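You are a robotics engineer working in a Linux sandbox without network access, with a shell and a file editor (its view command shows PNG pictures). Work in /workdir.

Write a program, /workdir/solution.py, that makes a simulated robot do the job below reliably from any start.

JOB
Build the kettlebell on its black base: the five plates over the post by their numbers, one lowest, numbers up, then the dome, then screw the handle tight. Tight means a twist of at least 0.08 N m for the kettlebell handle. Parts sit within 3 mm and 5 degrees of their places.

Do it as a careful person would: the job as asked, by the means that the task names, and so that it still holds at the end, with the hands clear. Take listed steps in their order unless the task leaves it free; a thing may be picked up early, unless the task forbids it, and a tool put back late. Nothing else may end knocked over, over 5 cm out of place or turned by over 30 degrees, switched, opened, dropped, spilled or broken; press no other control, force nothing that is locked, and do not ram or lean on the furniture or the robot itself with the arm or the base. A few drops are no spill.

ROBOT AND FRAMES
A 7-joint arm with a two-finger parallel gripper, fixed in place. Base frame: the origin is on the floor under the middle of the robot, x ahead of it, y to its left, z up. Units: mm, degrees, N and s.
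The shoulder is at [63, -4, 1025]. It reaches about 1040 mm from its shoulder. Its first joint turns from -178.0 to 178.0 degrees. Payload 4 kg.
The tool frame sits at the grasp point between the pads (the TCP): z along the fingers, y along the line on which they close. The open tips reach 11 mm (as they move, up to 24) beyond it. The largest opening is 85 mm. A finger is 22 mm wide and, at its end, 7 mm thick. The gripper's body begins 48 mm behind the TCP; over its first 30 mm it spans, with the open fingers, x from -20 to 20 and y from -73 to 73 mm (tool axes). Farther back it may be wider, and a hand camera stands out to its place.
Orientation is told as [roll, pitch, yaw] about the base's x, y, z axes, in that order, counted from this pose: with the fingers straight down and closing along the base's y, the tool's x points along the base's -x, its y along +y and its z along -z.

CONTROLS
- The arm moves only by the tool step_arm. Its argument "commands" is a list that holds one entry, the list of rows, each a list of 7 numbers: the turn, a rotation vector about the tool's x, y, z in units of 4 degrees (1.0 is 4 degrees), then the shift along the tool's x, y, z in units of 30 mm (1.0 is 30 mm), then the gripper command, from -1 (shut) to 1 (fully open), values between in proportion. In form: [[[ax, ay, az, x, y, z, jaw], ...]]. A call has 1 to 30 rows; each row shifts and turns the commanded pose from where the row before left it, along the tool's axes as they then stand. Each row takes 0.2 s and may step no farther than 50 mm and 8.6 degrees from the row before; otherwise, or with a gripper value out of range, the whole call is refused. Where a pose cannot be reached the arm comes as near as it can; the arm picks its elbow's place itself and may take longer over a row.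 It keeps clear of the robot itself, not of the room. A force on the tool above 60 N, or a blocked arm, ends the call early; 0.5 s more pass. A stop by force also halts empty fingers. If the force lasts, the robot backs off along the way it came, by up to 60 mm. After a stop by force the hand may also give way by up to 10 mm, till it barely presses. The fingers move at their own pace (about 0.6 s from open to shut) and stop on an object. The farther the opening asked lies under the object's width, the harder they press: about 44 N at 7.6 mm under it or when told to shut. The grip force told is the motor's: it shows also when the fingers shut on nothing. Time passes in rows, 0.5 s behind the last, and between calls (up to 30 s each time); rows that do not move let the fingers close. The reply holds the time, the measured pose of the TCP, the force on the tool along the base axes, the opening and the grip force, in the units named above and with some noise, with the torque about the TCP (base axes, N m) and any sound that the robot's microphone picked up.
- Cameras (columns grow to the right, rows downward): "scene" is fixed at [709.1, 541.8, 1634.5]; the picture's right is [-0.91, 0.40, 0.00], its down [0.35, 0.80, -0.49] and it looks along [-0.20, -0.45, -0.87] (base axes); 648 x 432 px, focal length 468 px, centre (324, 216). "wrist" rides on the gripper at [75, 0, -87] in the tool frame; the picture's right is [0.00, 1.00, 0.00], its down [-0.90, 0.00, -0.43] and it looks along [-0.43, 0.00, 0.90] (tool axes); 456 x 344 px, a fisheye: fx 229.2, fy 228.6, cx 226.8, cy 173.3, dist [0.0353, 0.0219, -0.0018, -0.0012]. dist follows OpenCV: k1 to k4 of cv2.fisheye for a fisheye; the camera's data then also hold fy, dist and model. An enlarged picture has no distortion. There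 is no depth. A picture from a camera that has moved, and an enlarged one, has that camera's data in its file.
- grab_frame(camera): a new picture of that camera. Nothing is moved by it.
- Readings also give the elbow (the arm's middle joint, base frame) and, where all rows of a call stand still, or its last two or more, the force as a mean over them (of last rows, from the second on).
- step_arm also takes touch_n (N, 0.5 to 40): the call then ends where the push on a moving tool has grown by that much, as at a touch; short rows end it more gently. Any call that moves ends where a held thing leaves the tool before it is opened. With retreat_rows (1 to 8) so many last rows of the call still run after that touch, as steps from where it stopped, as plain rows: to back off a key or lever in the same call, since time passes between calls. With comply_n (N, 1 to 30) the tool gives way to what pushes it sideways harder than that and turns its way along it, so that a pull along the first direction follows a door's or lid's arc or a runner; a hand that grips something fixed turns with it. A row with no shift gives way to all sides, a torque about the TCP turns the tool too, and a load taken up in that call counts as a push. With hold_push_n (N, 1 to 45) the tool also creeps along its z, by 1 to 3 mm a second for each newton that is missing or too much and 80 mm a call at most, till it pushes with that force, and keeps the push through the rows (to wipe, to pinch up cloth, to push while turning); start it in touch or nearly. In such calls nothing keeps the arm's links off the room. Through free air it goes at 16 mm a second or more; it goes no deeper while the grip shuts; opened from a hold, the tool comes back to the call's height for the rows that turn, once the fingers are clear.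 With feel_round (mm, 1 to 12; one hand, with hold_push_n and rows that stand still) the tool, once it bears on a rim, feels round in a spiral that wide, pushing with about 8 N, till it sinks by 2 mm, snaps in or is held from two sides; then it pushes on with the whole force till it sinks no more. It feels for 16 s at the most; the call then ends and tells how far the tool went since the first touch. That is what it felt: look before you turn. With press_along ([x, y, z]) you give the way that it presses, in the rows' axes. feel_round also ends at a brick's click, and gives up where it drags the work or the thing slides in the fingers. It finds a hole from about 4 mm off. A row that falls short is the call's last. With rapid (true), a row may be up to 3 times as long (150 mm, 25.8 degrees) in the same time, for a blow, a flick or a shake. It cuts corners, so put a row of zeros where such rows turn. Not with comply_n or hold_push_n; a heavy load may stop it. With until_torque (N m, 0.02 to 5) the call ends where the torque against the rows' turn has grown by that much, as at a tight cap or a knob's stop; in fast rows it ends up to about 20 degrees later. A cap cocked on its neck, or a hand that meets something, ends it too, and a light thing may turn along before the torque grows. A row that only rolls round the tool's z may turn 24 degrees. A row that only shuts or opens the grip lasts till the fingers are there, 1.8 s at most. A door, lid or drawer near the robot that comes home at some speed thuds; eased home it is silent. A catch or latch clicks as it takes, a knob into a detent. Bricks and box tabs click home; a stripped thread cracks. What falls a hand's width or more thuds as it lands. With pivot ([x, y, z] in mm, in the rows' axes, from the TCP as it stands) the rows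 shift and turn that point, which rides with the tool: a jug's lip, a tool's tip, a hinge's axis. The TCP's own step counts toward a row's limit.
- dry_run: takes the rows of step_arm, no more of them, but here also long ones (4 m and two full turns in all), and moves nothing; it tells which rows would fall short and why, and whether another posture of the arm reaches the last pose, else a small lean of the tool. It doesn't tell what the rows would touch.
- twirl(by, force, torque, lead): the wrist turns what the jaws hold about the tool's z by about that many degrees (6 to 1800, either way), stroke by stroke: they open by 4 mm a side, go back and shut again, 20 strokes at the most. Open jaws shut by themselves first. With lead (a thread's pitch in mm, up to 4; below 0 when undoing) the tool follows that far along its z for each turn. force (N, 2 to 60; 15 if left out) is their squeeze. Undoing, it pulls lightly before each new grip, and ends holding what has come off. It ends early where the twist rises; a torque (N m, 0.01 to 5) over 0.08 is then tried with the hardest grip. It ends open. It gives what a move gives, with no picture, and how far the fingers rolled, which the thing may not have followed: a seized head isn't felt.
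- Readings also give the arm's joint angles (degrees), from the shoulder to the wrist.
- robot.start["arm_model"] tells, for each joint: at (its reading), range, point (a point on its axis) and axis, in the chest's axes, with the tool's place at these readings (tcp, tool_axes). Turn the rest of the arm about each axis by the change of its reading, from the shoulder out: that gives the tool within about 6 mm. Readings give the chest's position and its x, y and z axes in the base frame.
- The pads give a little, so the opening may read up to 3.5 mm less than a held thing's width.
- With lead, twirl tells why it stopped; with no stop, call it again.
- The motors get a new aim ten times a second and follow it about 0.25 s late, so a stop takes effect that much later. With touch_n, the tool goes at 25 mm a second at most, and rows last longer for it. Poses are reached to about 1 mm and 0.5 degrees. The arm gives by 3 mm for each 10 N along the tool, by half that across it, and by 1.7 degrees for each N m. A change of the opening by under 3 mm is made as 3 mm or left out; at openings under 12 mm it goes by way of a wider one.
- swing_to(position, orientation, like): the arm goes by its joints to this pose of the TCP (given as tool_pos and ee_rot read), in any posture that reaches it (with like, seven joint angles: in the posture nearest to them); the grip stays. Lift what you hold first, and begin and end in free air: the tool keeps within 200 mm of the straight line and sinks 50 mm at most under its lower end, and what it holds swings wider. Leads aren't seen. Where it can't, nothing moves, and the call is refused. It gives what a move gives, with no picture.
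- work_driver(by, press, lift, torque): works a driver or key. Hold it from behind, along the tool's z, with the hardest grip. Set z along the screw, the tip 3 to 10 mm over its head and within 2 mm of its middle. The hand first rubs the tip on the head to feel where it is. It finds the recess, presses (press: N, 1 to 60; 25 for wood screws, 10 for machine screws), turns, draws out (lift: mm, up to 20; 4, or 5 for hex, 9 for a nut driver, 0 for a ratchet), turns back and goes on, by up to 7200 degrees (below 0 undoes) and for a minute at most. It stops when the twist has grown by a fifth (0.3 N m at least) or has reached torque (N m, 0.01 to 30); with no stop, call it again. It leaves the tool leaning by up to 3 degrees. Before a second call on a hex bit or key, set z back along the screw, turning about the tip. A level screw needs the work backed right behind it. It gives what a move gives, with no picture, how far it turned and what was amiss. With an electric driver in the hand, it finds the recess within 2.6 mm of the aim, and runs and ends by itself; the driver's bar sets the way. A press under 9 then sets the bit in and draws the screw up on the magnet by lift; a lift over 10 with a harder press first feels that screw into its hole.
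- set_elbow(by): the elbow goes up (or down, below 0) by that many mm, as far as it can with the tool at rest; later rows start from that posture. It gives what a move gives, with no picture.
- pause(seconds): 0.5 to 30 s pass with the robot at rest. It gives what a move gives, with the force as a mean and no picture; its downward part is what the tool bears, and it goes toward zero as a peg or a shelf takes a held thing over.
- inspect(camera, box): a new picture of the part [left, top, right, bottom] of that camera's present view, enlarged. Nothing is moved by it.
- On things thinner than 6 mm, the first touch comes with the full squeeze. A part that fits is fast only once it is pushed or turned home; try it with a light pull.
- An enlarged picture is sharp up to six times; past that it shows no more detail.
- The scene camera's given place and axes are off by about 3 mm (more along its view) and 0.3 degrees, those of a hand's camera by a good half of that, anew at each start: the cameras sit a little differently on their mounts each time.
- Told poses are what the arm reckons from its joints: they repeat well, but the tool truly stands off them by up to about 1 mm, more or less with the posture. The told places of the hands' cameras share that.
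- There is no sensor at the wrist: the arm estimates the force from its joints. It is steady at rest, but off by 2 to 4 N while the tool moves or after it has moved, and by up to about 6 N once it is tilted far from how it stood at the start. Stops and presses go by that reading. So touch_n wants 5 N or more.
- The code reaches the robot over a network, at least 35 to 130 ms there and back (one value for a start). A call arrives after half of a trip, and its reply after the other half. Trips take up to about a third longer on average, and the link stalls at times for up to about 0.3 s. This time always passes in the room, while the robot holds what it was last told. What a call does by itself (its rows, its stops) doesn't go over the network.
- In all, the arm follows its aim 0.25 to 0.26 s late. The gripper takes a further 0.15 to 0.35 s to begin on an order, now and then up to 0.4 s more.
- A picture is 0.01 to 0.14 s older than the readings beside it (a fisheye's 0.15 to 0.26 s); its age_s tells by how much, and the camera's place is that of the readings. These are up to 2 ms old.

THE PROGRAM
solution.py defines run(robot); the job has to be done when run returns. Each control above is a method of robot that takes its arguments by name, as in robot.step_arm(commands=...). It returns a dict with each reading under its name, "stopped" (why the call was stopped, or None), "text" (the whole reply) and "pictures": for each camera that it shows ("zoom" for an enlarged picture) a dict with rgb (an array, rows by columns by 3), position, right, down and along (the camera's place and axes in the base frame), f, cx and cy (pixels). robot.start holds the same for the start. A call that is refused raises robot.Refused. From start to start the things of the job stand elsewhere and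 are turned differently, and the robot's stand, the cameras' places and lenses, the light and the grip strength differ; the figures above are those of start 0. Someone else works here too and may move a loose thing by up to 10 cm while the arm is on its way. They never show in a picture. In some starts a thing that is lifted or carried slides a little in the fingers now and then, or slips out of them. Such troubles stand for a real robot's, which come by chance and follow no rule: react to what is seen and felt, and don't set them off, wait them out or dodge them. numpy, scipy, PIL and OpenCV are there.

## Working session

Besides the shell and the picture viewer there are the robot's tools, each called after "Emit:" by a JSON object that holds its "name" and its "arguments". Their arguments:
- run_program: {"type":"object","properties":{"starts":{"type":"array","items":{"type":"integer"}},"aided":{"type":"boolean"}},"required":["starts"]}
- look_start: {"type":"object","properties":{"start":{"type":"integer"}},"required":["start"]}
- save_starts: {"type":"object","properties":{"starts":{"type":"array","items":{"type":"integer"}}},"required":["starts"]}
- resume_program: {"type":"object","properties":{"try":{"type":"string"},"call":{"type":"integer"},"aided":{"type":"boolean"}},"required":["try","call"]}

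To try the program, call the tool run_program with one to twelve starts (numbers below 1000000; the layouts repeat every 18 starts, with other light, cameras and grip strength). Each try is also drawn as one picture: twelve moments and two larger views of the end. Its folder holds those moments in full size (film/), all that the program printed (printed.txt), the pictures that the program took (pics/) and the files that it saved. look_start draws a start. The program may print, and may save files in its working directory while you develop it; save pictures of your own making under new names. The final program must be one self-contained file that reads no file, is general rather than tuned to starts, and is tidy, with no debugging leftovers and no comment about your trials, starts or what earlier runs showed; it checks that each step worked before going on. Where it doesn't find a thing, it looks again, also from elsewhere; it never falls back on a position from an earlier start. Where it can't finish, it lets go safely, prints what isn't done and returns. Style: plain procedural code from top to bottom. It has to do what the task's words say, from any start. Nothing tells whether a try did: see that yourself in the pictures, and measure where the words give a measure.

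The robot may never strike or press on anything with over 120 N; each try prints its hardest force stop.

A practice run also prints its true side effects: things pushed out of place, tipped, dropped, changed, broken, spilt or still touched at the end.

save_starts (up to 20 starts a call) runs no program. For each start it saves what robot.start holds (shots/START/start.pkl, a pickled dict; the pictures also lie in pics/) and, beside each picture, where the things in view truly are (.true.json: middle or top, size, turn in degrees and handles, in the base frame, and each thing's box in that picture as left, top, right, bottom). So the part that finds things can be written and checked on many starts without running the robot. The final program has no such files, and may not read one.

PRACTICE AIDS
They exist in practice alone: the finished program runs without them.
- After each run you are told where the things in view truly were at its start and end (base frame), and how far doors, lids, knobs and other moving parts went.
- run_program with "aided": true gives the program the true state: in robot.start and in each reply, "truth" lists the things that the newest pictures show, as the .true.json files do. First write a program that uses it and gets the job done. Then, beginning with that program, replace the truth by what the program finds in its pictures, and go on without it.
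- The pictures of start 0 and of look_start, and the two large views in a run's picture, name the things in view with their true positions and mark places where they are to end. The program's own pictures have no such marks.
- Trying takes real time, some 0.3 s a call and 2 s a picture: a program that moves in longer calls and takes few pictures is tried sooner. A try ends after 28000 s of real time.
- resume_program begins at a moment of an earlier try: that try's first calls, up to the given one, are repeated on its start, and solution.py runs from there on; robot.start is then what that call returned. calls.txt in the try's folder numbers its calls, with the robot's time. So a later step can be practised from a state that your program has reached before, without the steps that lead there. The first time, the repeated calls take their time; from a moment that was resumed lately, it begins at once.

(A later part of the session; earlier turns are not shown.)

Emit:
{"name": "run_program", "arguments": {"starts": [218,219,220,221,222,223,224,225,226,227,228,229]}}

```text
start 218: the program ran to its end; ended at 554 s after 314 calls; force stops 0; side effects: none; picture: runs/049_start218/film.png
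truly, at the start (base frame, mm): kettlebell base middle [697.0, 101.0, 816.0], turned 12.0 degrees; red weight plate middle [553.0, 33.0, 765.0], turned -101.0 degrees; orange weight plate middle [551.0, 325.0, 765.0], turned 87.0 degrees; yellow weight plate middle [527.0, -158.0, 765.0], turned 33.0 degrees; green weight plate middle [704.0, 288.0, 765.0], turned -136.0 degrees; blue weight plate middle [547.0, 186.0, 765.0], turned 112.0 degrees; kettlebell dome middle [731.0, -25.0, 773.0], turned -84.0 degrees; kettlebell handle middle [713.0, -178.0, 776.0], turned 88.0 degrees
truly, at the end (base frame, mm): kettlebell base middle [697.0, 101.0, 816.0], turned 11.0 degrees; red weight plate middle [697.0, 102.0, 787.0], turned -81.0 degrees; orange weight plate middle [697.0, 102.0, 797.0], turned 98.0 degrees; yellow weight plate middle [698.0, 102.0, 807.0], turned 99.0 degrees; green weight plate middle [698.0, 101.0, 817.0], turned -82.0 degrees; blue weight plate middle [697.0, 101.0, 827.0], turned 98.0 degrees; kettlebell dome middle [697.0, 101.0, 845.0], turned -71.0 degrees; kettlebell handle middle [697.0, 101.0, 911.0], turned -176.0 degrees
truly, parts that move: top left drawer unit drawer slides from 0 (shut) to 455 (open) mm: 0 at the start, 0 to 0 on the way, 0 at the end; second left drawer unit drawer slides from 0 (shut) to 455 (open) mm: 0 at the start, 0 to 0 on the way, 0 at the end; dial turns from 0 (shut) to 355 (open) degrees: 0 at the start, 0 to 0 on the way, 0 at the end; third left drawer unit drawer slides from 0 (shut) to 455 (open) mm: 0 at the start, 0 to 0 on the way, 0 at the end
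The kettlebell is built.

start 219: the program ran to its end; ended at 589 s after 341 calls; force stops 0; side effects: none; picture: runs/049_start219/film.png
truly, at the start (base frame, mm): kettlebell base middle [668.0, 101.0, 816.0], turned -64.0 degrees; red weight plate middle [518.0, -20.0, 765.0], turned 98.0 degrees; orange weight plate middle [498.0, 305.0, 765.0], turned -142.0 degrees; yellow weight plate middle [498.0, -235.0, 765.0], turned -75.0 degrees; green weight plate middle [664.0, 260.0, 765.0], turned -118.0 degrees; blue weight plate middle [460.0, 117.0, 765.0], turned 81.0 degrees; kettlebell dome middle [695.0, -50.0, 773.0], turned -74.0 degrees; kettlebell handle middle [659.0, -238.0, 776.0], turned 160.0 degrees
truly, at the end (base frame, mm): kettlebell base middle [667.0, 101.0, 816.0], turned -65.0 degrees; red weight plate middle [667.0, 102.0, 787.0], turned 98.0 degrees; orange weight plate middle [668.0, 101.0, 797.0], turned 99.0 degrees; yellow weight plate middle [668.0, 101.0, 807.0], turned -81.0 degrees; green weight plate middle [668.0, 102.0, 817.0], turned -82.0 degrees; blue weight plate middle [667.0, 101.0, 827.0], turned 98.0 degrees; kettlebell dome middle [667.0, 101.0, 845.0], turned -63.0 degrees; kettlebell handle middle [667.0, 101.0, 911.0], turned 163.0 degrees
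truly, parts that move: top left drawer unit drawer slides from 0 (shut) to 455 (open) mm: 0 at the start, 0 to 0 on the way, 0 at the end; second left drawer unit drawer slides from 0 (shut) to 455 (open) mm: 0 at the start, 0 to 0 on the way, 0 at the end; dial turns from 0 (shut) to 355 (open) degrees: 0 at the start, 0 to 0 on the way, 0 at the end; third left drawer unit drawer slides from 0 (shut) to 455 (open) mm: 0 at the start, 0 to 0 on the way, 0 at the end
The kettlebell is built.

start 220: the program ran to its end; ended at 686 s after 383 calls; force stops 0; side effects: none; picture: runs/049_start220/film.png
truly, at the start (base frame, mm): kettlebell base middle [736.0, 74.0, 816.0], turned 162.0 degrees; red weight plate middle [535.0, 18.0, 765.0], turned 0.0 degrees; orange weight plate middle [565.0, 286.0, 765.0], turned -90.0 degrees; yellow weight plate middle [577.0, -246.0, 765.0], turned -138.0 degrees; green weight plate middle [716.0, 271.0, 765.0], turned 115.0 degrees; blue weight plate middle [552.0, 157.0, 765.0], turned -177.0 degrees; kettlebell dome middle [666.0, -89.0, 773.0], turned -86.0 degrees; kettlebell handle middle [788.0, -190.0, 776.0], turned -19.0 degrees; top left drawer unit drawer middle [689.0, 100.0, 648.0], slid to 0.0 (shut 0.0, open 455.0); kitchen timer middle [942.0, 132.0, 1177.0], turned -90.0 degrees
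truly, at the end (base frame, mm): kettlebell base middle [735.0, 73.0, 816.0], turned 161.0 degrees; red weight plate middle [736.0, 73.0, 787.0], turned -85.0 degrees; orange weight plate middle [736.0, 73.0, 797.0], turned -84.0 degrees; yellow weight plate middle [735.0, 74.0, 807.0], turned -84.0 degrees; green weight plate middle [735.0, 74.0, 817.0], turned 92.0 degrees; blue weight plate middle [735.0, 74.0, 827.0], turned 96.0 degrees; kettlebell dome middle [735.0, 74.0, 845.0], turned -67.0 degrees; kettlebell handle middle [735.0, 73.0, 911.0], turned 1.0 degrees
truly, parts that move: top left drawer unit drawer slides from 0 (shut) to 455 (open) mm: 0 at the start, 0 to 0 on the way, 0 at the end; second left drawer unit drawer slides from 0 (shut) to 455 (open) mm: 0 at the start, 0 to 0 on the way, 0 at the end; third left drawer unit drawer slides from 0 (shut) to 455 (open) mm: 0 at the start, 0 to 0 on the way, 0 at the end; left counter cupboard door turns from 0 (shut) to 108 (open) degrees: 0 at the start, 0 to 0 on the way, 0 at the end
stack plate 4: the part slipped out of the fingers
stack plate 5: the part slipped out of the fingers
The kettlebell is built.

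start 221: the program ran to its end; ended at 622 s after 355 calls; force stops 0; side effects: none; picture: runs/049_start221/film.png
truly, at the start (base frame, mm): kettlebell base middle [637.0, 139.0, 816.0], turned -91.0 degrees; red weight plate middle [481.0, 63.0, 765.0], turned 0.0 degrees; orange weight plate middle [536.0, 381.0, 765.0], turned -103.0 degrees; yellow weight plate middle [518.0, -148.0, 765.0], turned -105.0 degrees; green weight plate middle [688.0, 266.0, 765.0], turned 10.0 degrees; blue weight plate middle [502.0, 227.0, 765.0], turned 54.0 degrees; kettlebell dome middle [610.0, -2.0, 773.0], turned -90.0 degrees; kettlebell handle middle [674.0, -146.0, 776.0], turned 93.0 degrees; top left drawer unit drawer middle [639.0, 200.0, 648.0], slid to 0.0 (shut 0.0, open 455.0)
truly, at the end (base frame, mm): kettlebell base middle [636.0, 140.0, 816.0], turned -91.0 degrees; red weight plate middle [637.0, 140.0, 787.0], turned -76.0 degrees; orange weight plate middle [635.0, 139.0, 797.0], turned -77.0 degrees; yellow weight plate middle [636.0, 139.0, 807.0], turned -77.0 degrees; green weight plate middle [636.0, 139.0, 817.0], turned 103.0 degrees; blue weight plate middle [636.0, 140.0, 827.0], turned 103.0 degrees; kettlebell dome middle [636.0, 140.0, 845.0], turned -77.0 degrees; kettlebell handle middle [636.0, 140.0, 911.0], turned 168.0 degrees
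truly, parts that move: top left drawer unit drawer slides from 0 (shut) to 455 (open) mm: 0 at the start, 0 to 0 on the way, 0 at the end; second left drawer unit drawer slides from 0 (shut) to 455 (open) mm: 0 at the start, 0 to 0 on the way, 0 at the end
stack plate 1: the part slipped out of the fingers
The kettlebell is built.

start 222: the program ran to its end; ended at 716 s after 415 calls; force stops 0; side effects: none; picture: runs/049_start222/film.png
truly, at the start (base frame, mm): kettlebell base middle [579.0, 184.0, 816.0], turned 77.0 degrees; red weight plate middle [472.0, 31.0, 765.0], turned -68.0 degrees; orange weight plate middle [459.0, 367.0, 765.0], turned -115.0 degrees; yellow weight plate middle [446.0, -188.0, 765.0], turned -97.0 degrees; green weight plate middle [620.0, 337.0, 765.0], turned 165.0 degrees; blue weight plate middle [434.0, 215.0, 765.0], turned 163.0 degrees; kettlebell dome middle [641.0, 0.0, 773.0], turned -95.0 degrees; kettlebell handle middle [600.0, -177.0, 776.0], turned -171.0 degrees
truly, at the end (base frame, mm): kettlebell base middle [579.0, 184.0, 816.0], turned 76.0 degrees; red weight plate middle [579.0, 184.0, 787.0], turned -70.0 degrees; orange weight plate middle [580.0, 183.0, 797.0], turned -71.0 degrees; yellow weight plate middle [580.0, 183.0, 807.0], turned -71.0 degrees; green weight plate middle [579.0, 184.0, 817.0], turned 109.0 degrees; blue weight plate middle [579.0, 184.0, 827.0], turned 109.0 degrees; kettlebell dome middle [578.0, 184.0, 845.0], turned -77.0 degrees; kettlebell handle middle [579.0, 184.0, 911.0], turned 175.0 degrees
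truly, parts that move: top left drawer unit drawer slides from 0 (shut) to 455 (open) mm: 0 at the start, 0 to 0 on the way, 0 at the end; second left drawer unit drawer slides from 0 (shut) to 455 (open) mm: 0 at the start, 0 to 0 on the way, 0 at the end; third left drawer unit drawer slides from 0 (shut) to 455 (open) mm: 0 at the start, 0 to 0 on the way, 0 at the end; left counter cupboard door turns from 0 (shut) to 108 (open) degrees: 0 at the start, 0 to 0 on the way, 0 at the end
stack plate 1: the part slipped out of the fingers
stack plate 2: 2 is not under the fingers
stack plate 3: the part slipped out of the fingers
start the handle on its thread: the part slipped out of the fingers
The kettlebell is built.

start 223: the program ran to its end; ended at 622 s after 361 calls; force stops 0; side effects: none; picture: runs/049_start223/film.png
truly, at the start (base frame, mm): kettlebell base middle [712.0, 103.0, 816.0], turned 96.0 degrees; red weight plate middle [527.0, -17.0, 765.0], turned 138.0 degrees; orange weight plate middle [545.0, 311.0, 765.0], turned -101.0 degrees; yellow weight plate middle [525.0, -203.0, 765.0], turned -147.0 degrees; green weight plate middle [725.0, 255.0, 765.0], turned 110.0 degrees; blue weight plate middle [543.0, 158.0, 765.0], turned 55.0 degrees; kettlebell dome middle [680.0, -64.0, 773.0], turned -97.0 degrees; kettlebell handle middle [689.0, -176.0, 776.0], turned -12.0 degrees
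truly, at the end (base frame, mm): red weight plate middle [710.0, 102.0, 787.0], turned 83.0 degrees; orange weight plate middle [710.0, 101.0, 797.0], turned -84.0 degrees; yellow weight plate middle [711.0, 101.0, 807.0], turned -84.0 degrees; green weight plate middle [710.0, 101.0, 817.0], turned 96.0 degrees; blue weight plate middle [710.0, 101.0, 827.0], turned 96.0 degrees; kettlebell dome middle [710.0, 102.0, 845.0], turned -84.0 degrees; kettlebell handle middle [711.0, 101.0, 911.0], turned -39.0 degrees
truly, parts that move: top left drawer unit drawer slides from 0 (shut) to 455 (open) mm: 0 at the start, 0 to 0 on the way, 0 at the end; second left drawer unit drawer slides from 0 (shut) to 455 (open) mm: 0 at the start, 0 to 0 on the way, 0 at the end; third left drawer unit drawer slides from 0 (shut) to 455 (open) mm: 0 at the start, 0 to 0 on the way, 0 at the end
stack plate 1: the part slipped out of the fingers
stack plate 4: the part slipped out of the fingers
The kettlebell is built.

start 224: the program ran to its end; ended at 585 s after 330 calls; force stops 0; side effects: none; picture: runs/049_start224/film.png
truly, at the start (base frame, mm): kettlebell base middle [632.0, 142.0, 816.0], turned -88.0 degrees; red weight plate middle [502.0, -11.0, 765.0], turned -139.0 degrees; orange weight plate middle [484.0, 354.0, 765.0], turned -79.0 degrees; yellow weight plate middle [493.0, -189.0, 765.0], turned -173.0 degrees; green weight plate middle [655.0, 322.0, 765.0], turned 30.0 degrees; blue weight plate middle [485.0, 138.0, 765.0], turned -165.0 degrees; kettlebell dome middle [670.0, -6.0, 773.0], turned 28.0 degrees; kettlebell handle middle [667.0, -176.0, 776.0], turned 9.0 degrees
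truly, at the end (base frame, mm): kettlebell base middle [633.0, 142.0, 816.0], turned -88.0 degrees; red weight plate middle [634.0, 142.0, 787.0], turned -72.0 degrees; orange weight plate middle [633.0, 141.0, 797.0], turned -77.0 degrees; yellow weight plate middle [633.0, 142.0, 807.0], turned -77.0 degrees; green weight plate middle [634.0, 141.0, 817.0], turned 103.0 degrees; blue weight plate middle [634.0, 141.0, 827.0], turned 103.0 degrees; kettlebell dome middle [633.0, 141.0, 845.0], turned 47.0 degrees; kettlebell handle middle [633.0, 142.0, 911.0], turned -3.0 degrees
truly, parts that move: top left drawer unit drawer slides from 0 (shut) to 455 (open) mm: 0 at the start, 0 to 0 on the way, 0 at the end; second left drawer unit drawer slides from 0 (shut) to 455 (open) mm: 0 at the start, 0 to 0 on the way, 0 at the end; third left drawer unit drawer slides from 0 (shut) to 455 (open) mm: 0 at the start, 0 to 0 on the way, 0 at the end; left counter cupboard door turns from 0 (shut) to 108 (open) degrees: 0 at the start, 0 to 0 on the way, 0 at the end
The kettlebell is built.

start 225: the program ran to its end; ended at 602 s after 337 calls; force stops 0; side effects: none; picture: runs/049_start225/film.png
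truly, at the start (base frame, mm): kettlebell base middle [624.0, 80.0, 816.0], turned -79.0 degrees; red weight plate middle [553.0, -65.0, 765.0], turned -26.0 degrees; orange weight plate middle [528.0, 308.0, 765.0], turned 18.0 degrees; yellow weight plate middle [481.0, -251.0, 765.0], turned -173.0 degrees; green weight plate middle [692.0, 226.0, 765.0], turned -174.0 degrees; blue weight plate middle [490.0, 85.0, 765.0], turned -84.0 degrees; kettlebell dome middle [746.0, -119.0, 773.0], turned -4.0 degrees; kettlebell handle middle [641.0, -252.0, 776.0], turned -49.0 degrees
truly, at the end (base frame, mm): red weight plate middle [623.0, 80.0, 787.0], turned -82.0 degrees; orange weight plate middle [625.0, 79.0, 797.0], turned -82.0 degrees; yellow weight plate middle [624.0, 80.0, 807.0], turned -83.0 degrees; green weight plate middle [623.0, 80.0, 817.0], turned 97.0 degrees; blue weight plate middle [624.0, 80.0, 827.0], turned -84.0 degrees; kettlebell dome middle [624.0, 79.0, 845.0], turned 8.0 degrees; kettlebell handle middle [624.0, 80.0, 911.0], turned -20.0 degrees
truly, parts that move: top left drawer unit drawer slides from 0 (shut) to 455 (open) mm: 0 at the start, 0 to 0 on the way, 0 at the end; second left drawer unit drawer slides from 0 (shut) to 455 (open) mm: 0 at the start, 0 to 0 on the way, 0 at the end; dial turns from 0 (shut) to 355 (open) degrees: 0 at the start, 0 to 0 on the way, 0 at the end; third left drawer unit drawer slides from 0 (shut) to 455 (open) mm: 0 at the start, 0 to 0 on the way, 0 at the end; left counter cupboard door turns from 0 (shut) to 108 (open) degrees: 0 at the start, 0 to 0 on the way, 0 at the end
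stack plate 5: the part slipped out of the fingers
The kettlebell is built.

start 226: the program ran to its end; ended at 527 s after 306 calls; force stops 0; side effects: none; picture: runs/049_start226/film.png
truly, at the start (base frame, mm): kettlebell base middle [681.0, 183.0, 816.0], turned -153.0 degrees; red weight plate middle [511.0, 75.0, 765.0], turned -96.0 degrees; orange weight plate middle [528.0, 395.0, 765.0], turned 36.0 degrees; yellow weight plate middle [505.0, -154.0, 765.0], turned 139.0 degrees; green weight plate middle [694.0, 343.0, 765.0], turned -83.0 degrees; blue weight plate middle [484.0, 224.0, 765.0], turned -91.0 degrees; kettlebell dome middle [650.0, 27.0, 773.0], turned 157.0 degrees; kettlebell handle middle [742.0, -112.0, 813.0], turned 0.0 degrees; used paper cup middle [720.0, -380.0, 799.0], turned -70.0 degrees; sponge middle [790.0, -210.0, 776.0]
truly, at the end (base frame, mm): red weight plate middle [681.0, 183.0, 787.0], turned -74.0 degrees; orange weight plate middle [681.0, 183.0, 797.0], turned -74.0 degrees; yellow weight plate middle [681.0, 183.0, 807.0], turned 106.0 degrees; green weight plate middle [681.0, 184.0, 817.0], turned -74.0 degrees; blue weight plate middle [681.0, 184.0, 827.0], turned -75.0 degrees; kettlebell dome middle [680.0, 183.0, 845.0], turned 169.0 degrees; kettlebell handle middle [681.0, 184.0, 911.0], turned -33.0 degrees
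truly, parts that move: top left drawer unit drawer slides from 0 (shut) to 455 (open) mm: 0 at the start, 0 to 0 on the way, 0 at the end; second left drawer unit drawer slides from 0 (shut) to 455 (open) mm: 0 at the start, 0 to 0 on the way, 0 at the end; third left drawer unit drawer slides from 0 (shut) to 455 (open) mm: 0 at the start, 0 to 0 on the way, 0 at the end; left counter cupboard door turns from 0 (shut) to 108 (open) degrees: 0 at the start, 0 to 0 on the way, 0 at the end
The kettlebell is built.

start 227: the program ran to its end; ended at 621 s after 353 calls; force stops 0; side effects: none; picture: runs/049_start227/film.png
truly, at the start (base frame, mm): kettlebell base middle [616.0, 135.0, 816.0], turned -101.0 degrees; red weight plate middle [449.0, 54.0, 765.0], turned 32.0 degrees; orange weight plate middle [441.0, 325.0, 765.0], turned -97.0 degrees; yellow weight plate middle [465.0, -151.0, 765.0], turned -139.0 degrees; green weight plate middle [645.0, 322.0, 765.0], turned 5.0 degrees; blue weight plate middle [434.0, 196.0, 765.0], turned -92.0 degrees; kettlebell dome middle [635.0, -4.0, 773.0], turned -88.0 degrees; kettlebell handle middle [647.0, -133.0, 776.0], turned 2.0 degrees; sponge middle [740.0, -260.0, 776.0]; used paper cup middle [670.0, -430.0, 799.0], turned -70.0 degrees
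truly, at the end (base frame, mm): kettlebell base middle [616.0, 135.0, 816.0], turned -102.0 degrees; red weight plate middle [617.0, 136.0, 787.0], turned 104.0 degrees; orange weight plate middle [616.0, 135.0, 797.0], turned -78.0 degrees; yellow weight plate middle [617.0, 136.0, 807.0], turned -77.0 degrees; green weight plate middle [616.0, 135.0, 817.0], turned -77.0 degrees; blue weight plate middle [616.0, 135.0, 827.0], turned -78.0 degrees; kettlebell dome middle [616.0, 136.0, 845.0], turned -75.0 degrees; kettlebell handle middle [616.0, 135.0, 911.0], turned 7.0 degrees
truly, parts that move: top left drawer unit drawer slides from 0 (shut) to 455 (open) mm: 0 at the start, 0 to 0 on the way, 0 at the end; second left drawer unit drawer slides from 0 (shut) to 455 (open) mm: 0 at the start, 0 to 0 on the way, 0 at the end; third left drawer unit drawer slides from 0 (shut) to 455 (open) mm: 0 at the start, 0 to 0 on the way, 0 at the end; spray bottle trigger turns from 0 (shut) to 20 (open) degrees: -0 at the start, -0 to -0 on the way, -0 at the end
The kettlebell is built.

start 228: the program ran to its end; ended at 595 s after 345 calls; force stops 0; side effects: none; picture: runs/049_start228/film.png
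truly, at the start (base frame, mm): kettlebell base middle [598.0, 200.0, 816.0], turned -88.0 degrees; red weight plate middle [484.0, 73.0, 765.0], turned -86.0 degrees; orange weight plate middle [445.0, 354.0, 765.0], turned 103.0 degrees; yellow weight plate middle [450.0, -100.0, 765.0], turned 173.0 degrees; green weight plate middle [610.0, 344.0, 765.0], turned 76.0 degrees; blue weight plate middle [460.0, 211.0, 765.0], turned 173.0 degrees; kettlebell dome middle [625.0, 54.0, 773.0], turned 174.0 degrees; kettlebell handle middle [601.0, -93.0, 776.0], turned 108.0 degrees
truly, at the end (base frame, mm): red weight plate middle [600.0, 199.0, 787.0], turned -72.0 degrees; orange weight plate middle [599.0, 200.0, 797.0], turned 109.0 degrees; yellow weight plate middle [599.0, 199.0, 807.0], turned -70.0 degrees; green weight plate middle [599.0, 199.0, 817.0], turned 109.0 degrees; blue weight plate middle [600.0, 200.0, 827.0], turned 109.0 degrees; kettlebell dome middle [599.0, 199.0, 845.0], turned -173.0 degrees; kettlebell handle middle [599.0, 199.0, 911.0], turned 135.0 degrees
truly, parts that move: top left drawer unit drawer slides from 0 (shut) to 455 (open) mm: 0 at the start, 0 to 0 on the way, 0 at the end; second left drawer unit drawer slides from 0 (shut) to 455 (open) mm: 0 at the start, 0 to 0 on the way, 0 at the end; third left drawer unit drawer slides from 0 (shut) to 455 (open) mm: 0 at the start, 0 to 0 on the way, 0 at the end
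The kettlebell is built.

start 229: the program ran to its end; ended at 532 s after 315 calls; force stops 0; side effects: none; picture: runs/049_start229/film.png
truly, at the start (base frame, mm): kettlebell base middle [686.0, 75.0, 816.0], turned -96.0 degrees; red weight plate middle [506.0, 3.0, 765.0], turned 95.0 degrees; orange weight plate middle [555.0, 299.0, 765.0], turned -85.0 degrees; yellow weight plate middle [534.0, -238.0, 765.0], turned -45.0 degrees; green weight plate middle [709.0, 256.0, 765.0], turned 80.0 degrees; blue weight plate middle [550.0, 156.0, 765.0], turned 81.0 degrees; kettlebell dome middle [657.0, -41.0, 773.0], turned 1.0 degrees; kettlebell handle middle [710.0, -219.0, 776.0], turned 47.0 degrees
truly, at the end (base frame, mm): red weight plate middle [687.0, 74.0, 787.0], turned 95.0 degrees; orange weight plate middle [687.0, 74.0, 797.0], turned -84.0 degrees; yellow weight plate middle [687.0, 75.0, 807.0], turned -84.0 degrees; green weight plate middle [686.0, 74.0, 817.0], turned 95.0 degrees; blue weight plate middle [687.0, 75.0, 827.0], turned 95.0 degrees; kettlebell dome middle [686.0, 75.0, 845.0], turned 6.0 degrees; kettlebell handle middle [687.0, 74.0, 911.0], turned 3.0 degrees
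truly, parts that move: top left drawer unit drawer slides from 0 (shut) to 455 (open) mm: 0 at the start, 0 to 0 on the way, 0 at the end; second left drawer unit drawer slides from 0 (shut) to 455 (open) mm: 0 at the start, 0 to 0 on the way, 0 at the end; dial turns from 0 (shut) to 355 (open) degrees: 0 at the start, 0 to 0 on the way, 0 at the end; third left drawer unit drawer slides from 0 (shut) to 455 (open) mm: 0 at the start, 0 to 0 on the way, 0 at the end; left counter cupboard door turns from 0 (shut) to 108 (open) degrees: 0 at the start, 0 to 0 on the way, 0 at the end
The kettlebell is built.
```

View /workdir/runs/049_start222/film.png

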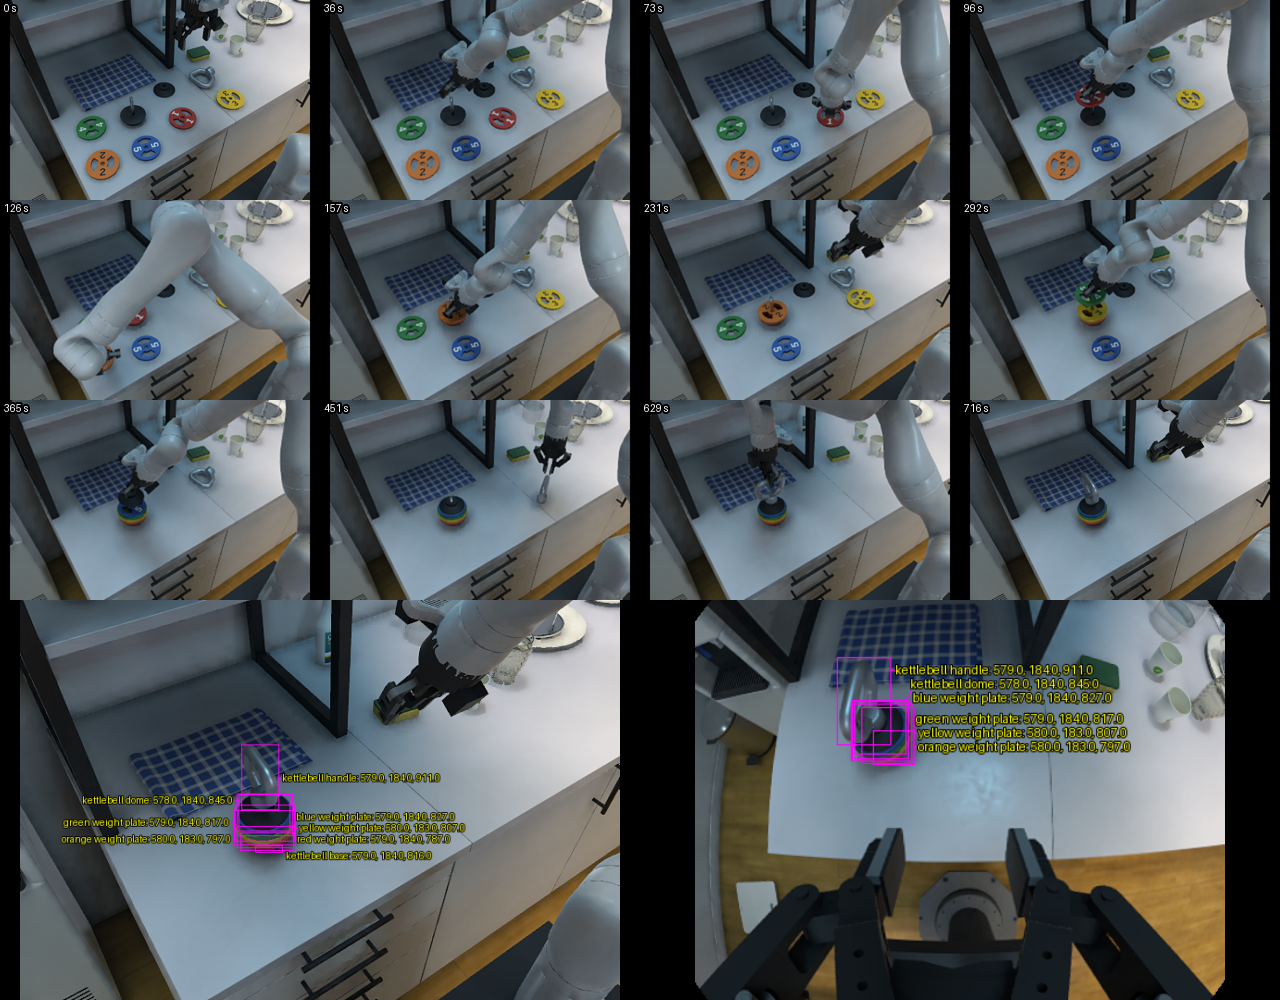

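View /workdir/runs/049_start220/film.png

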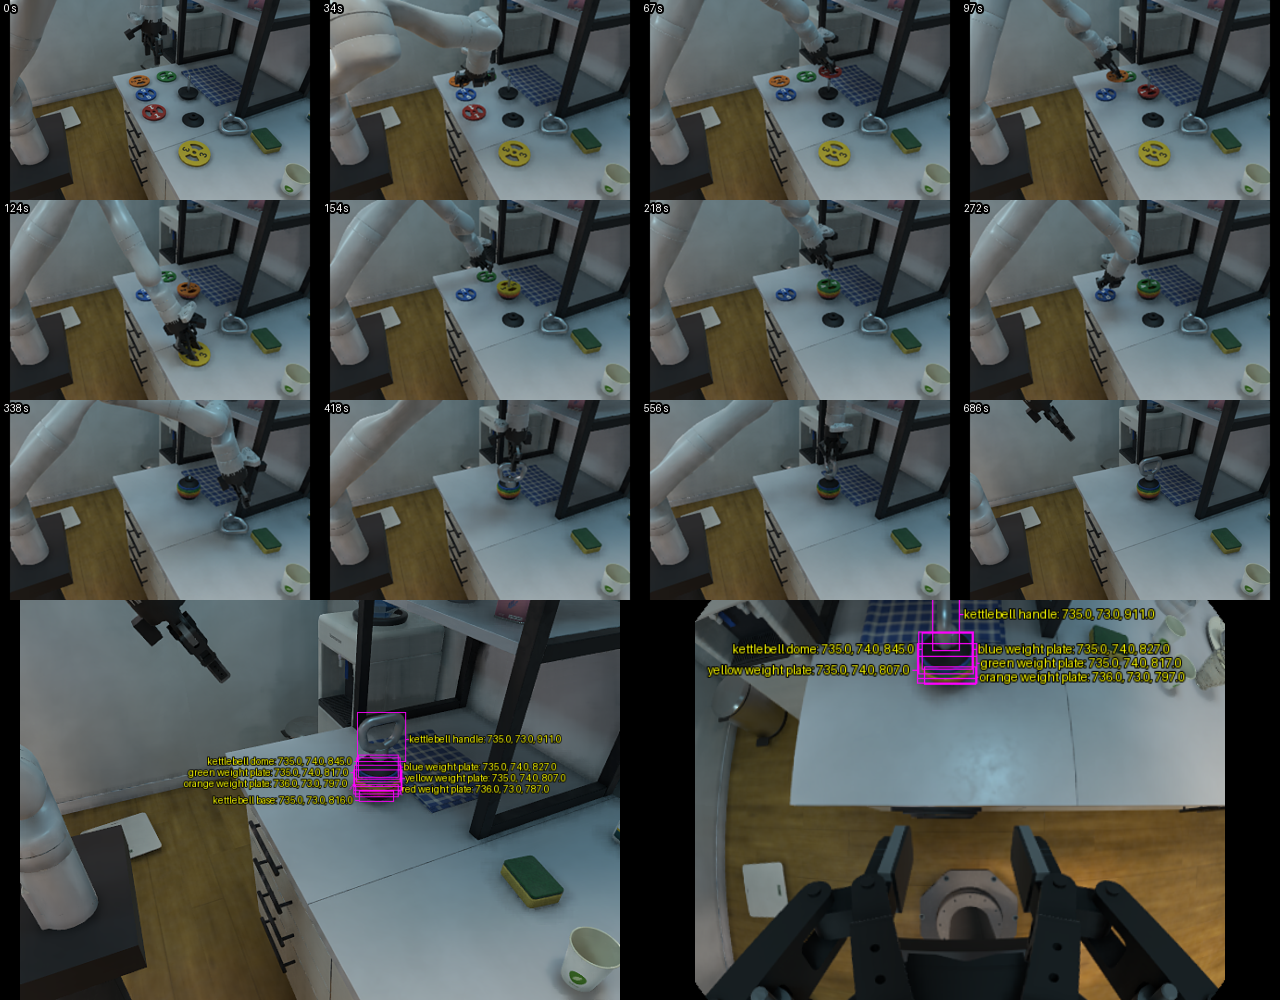

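```bash
cd /workdir; ls runs/049_start222; tail -25 runs/049_start222/calls.txt | cut -c1-220; grep -c . runs/049_start*/calls.txt; grep -i -h -E "block|thud|stopped" runs/049_start*/calls.txt | cut -c1-200 | head
```

```text
calls.txt
film
film.png
pics
printed.txt
solution.py
391 680.8 s step_arm
392 681.8 s step_arm
393 682.8 s step_arm
394 683.7 s step_arm
395 684.7 s step_arm
396 686.9 s step_arm
397 688.4 s step_arm
398 692.2 s step_arm
399 694.4 s step_arm
400 695.4 s pause
401 696.5 s pause
402 697.5 s pause
403 698.6 s pause
404 700.0 s step_arm
405 701.0 s pause
406 702.1 s pause
407 703.2 s pause
408 704.2 s pause
409 705.2 s step_arm
410 706.8 s step_arm
411 707.8 s step_arm
412 710.3 s step_arm
413 710.4 s inspect
414 711.9 s step_arm
415 715.8 s swing_to
runs/049_start218/calls.txt:314
runs/049_start219/calls.txt:341
runs/049_start220/calls.txt:383
runs/049_start221/calls.txt:355
runs/049_start222/calls.txt:415
runs/049_start223/calls.txt:361
runs/049_start224/calls.txt:330
runs/049_start225/calls.txt:337
runs/049_start226/calls.txt:306
runs/049_start227/calls.txt:353
runs/049_start228/calls.txt:345
runs/049_start229/calls.txt:315
```

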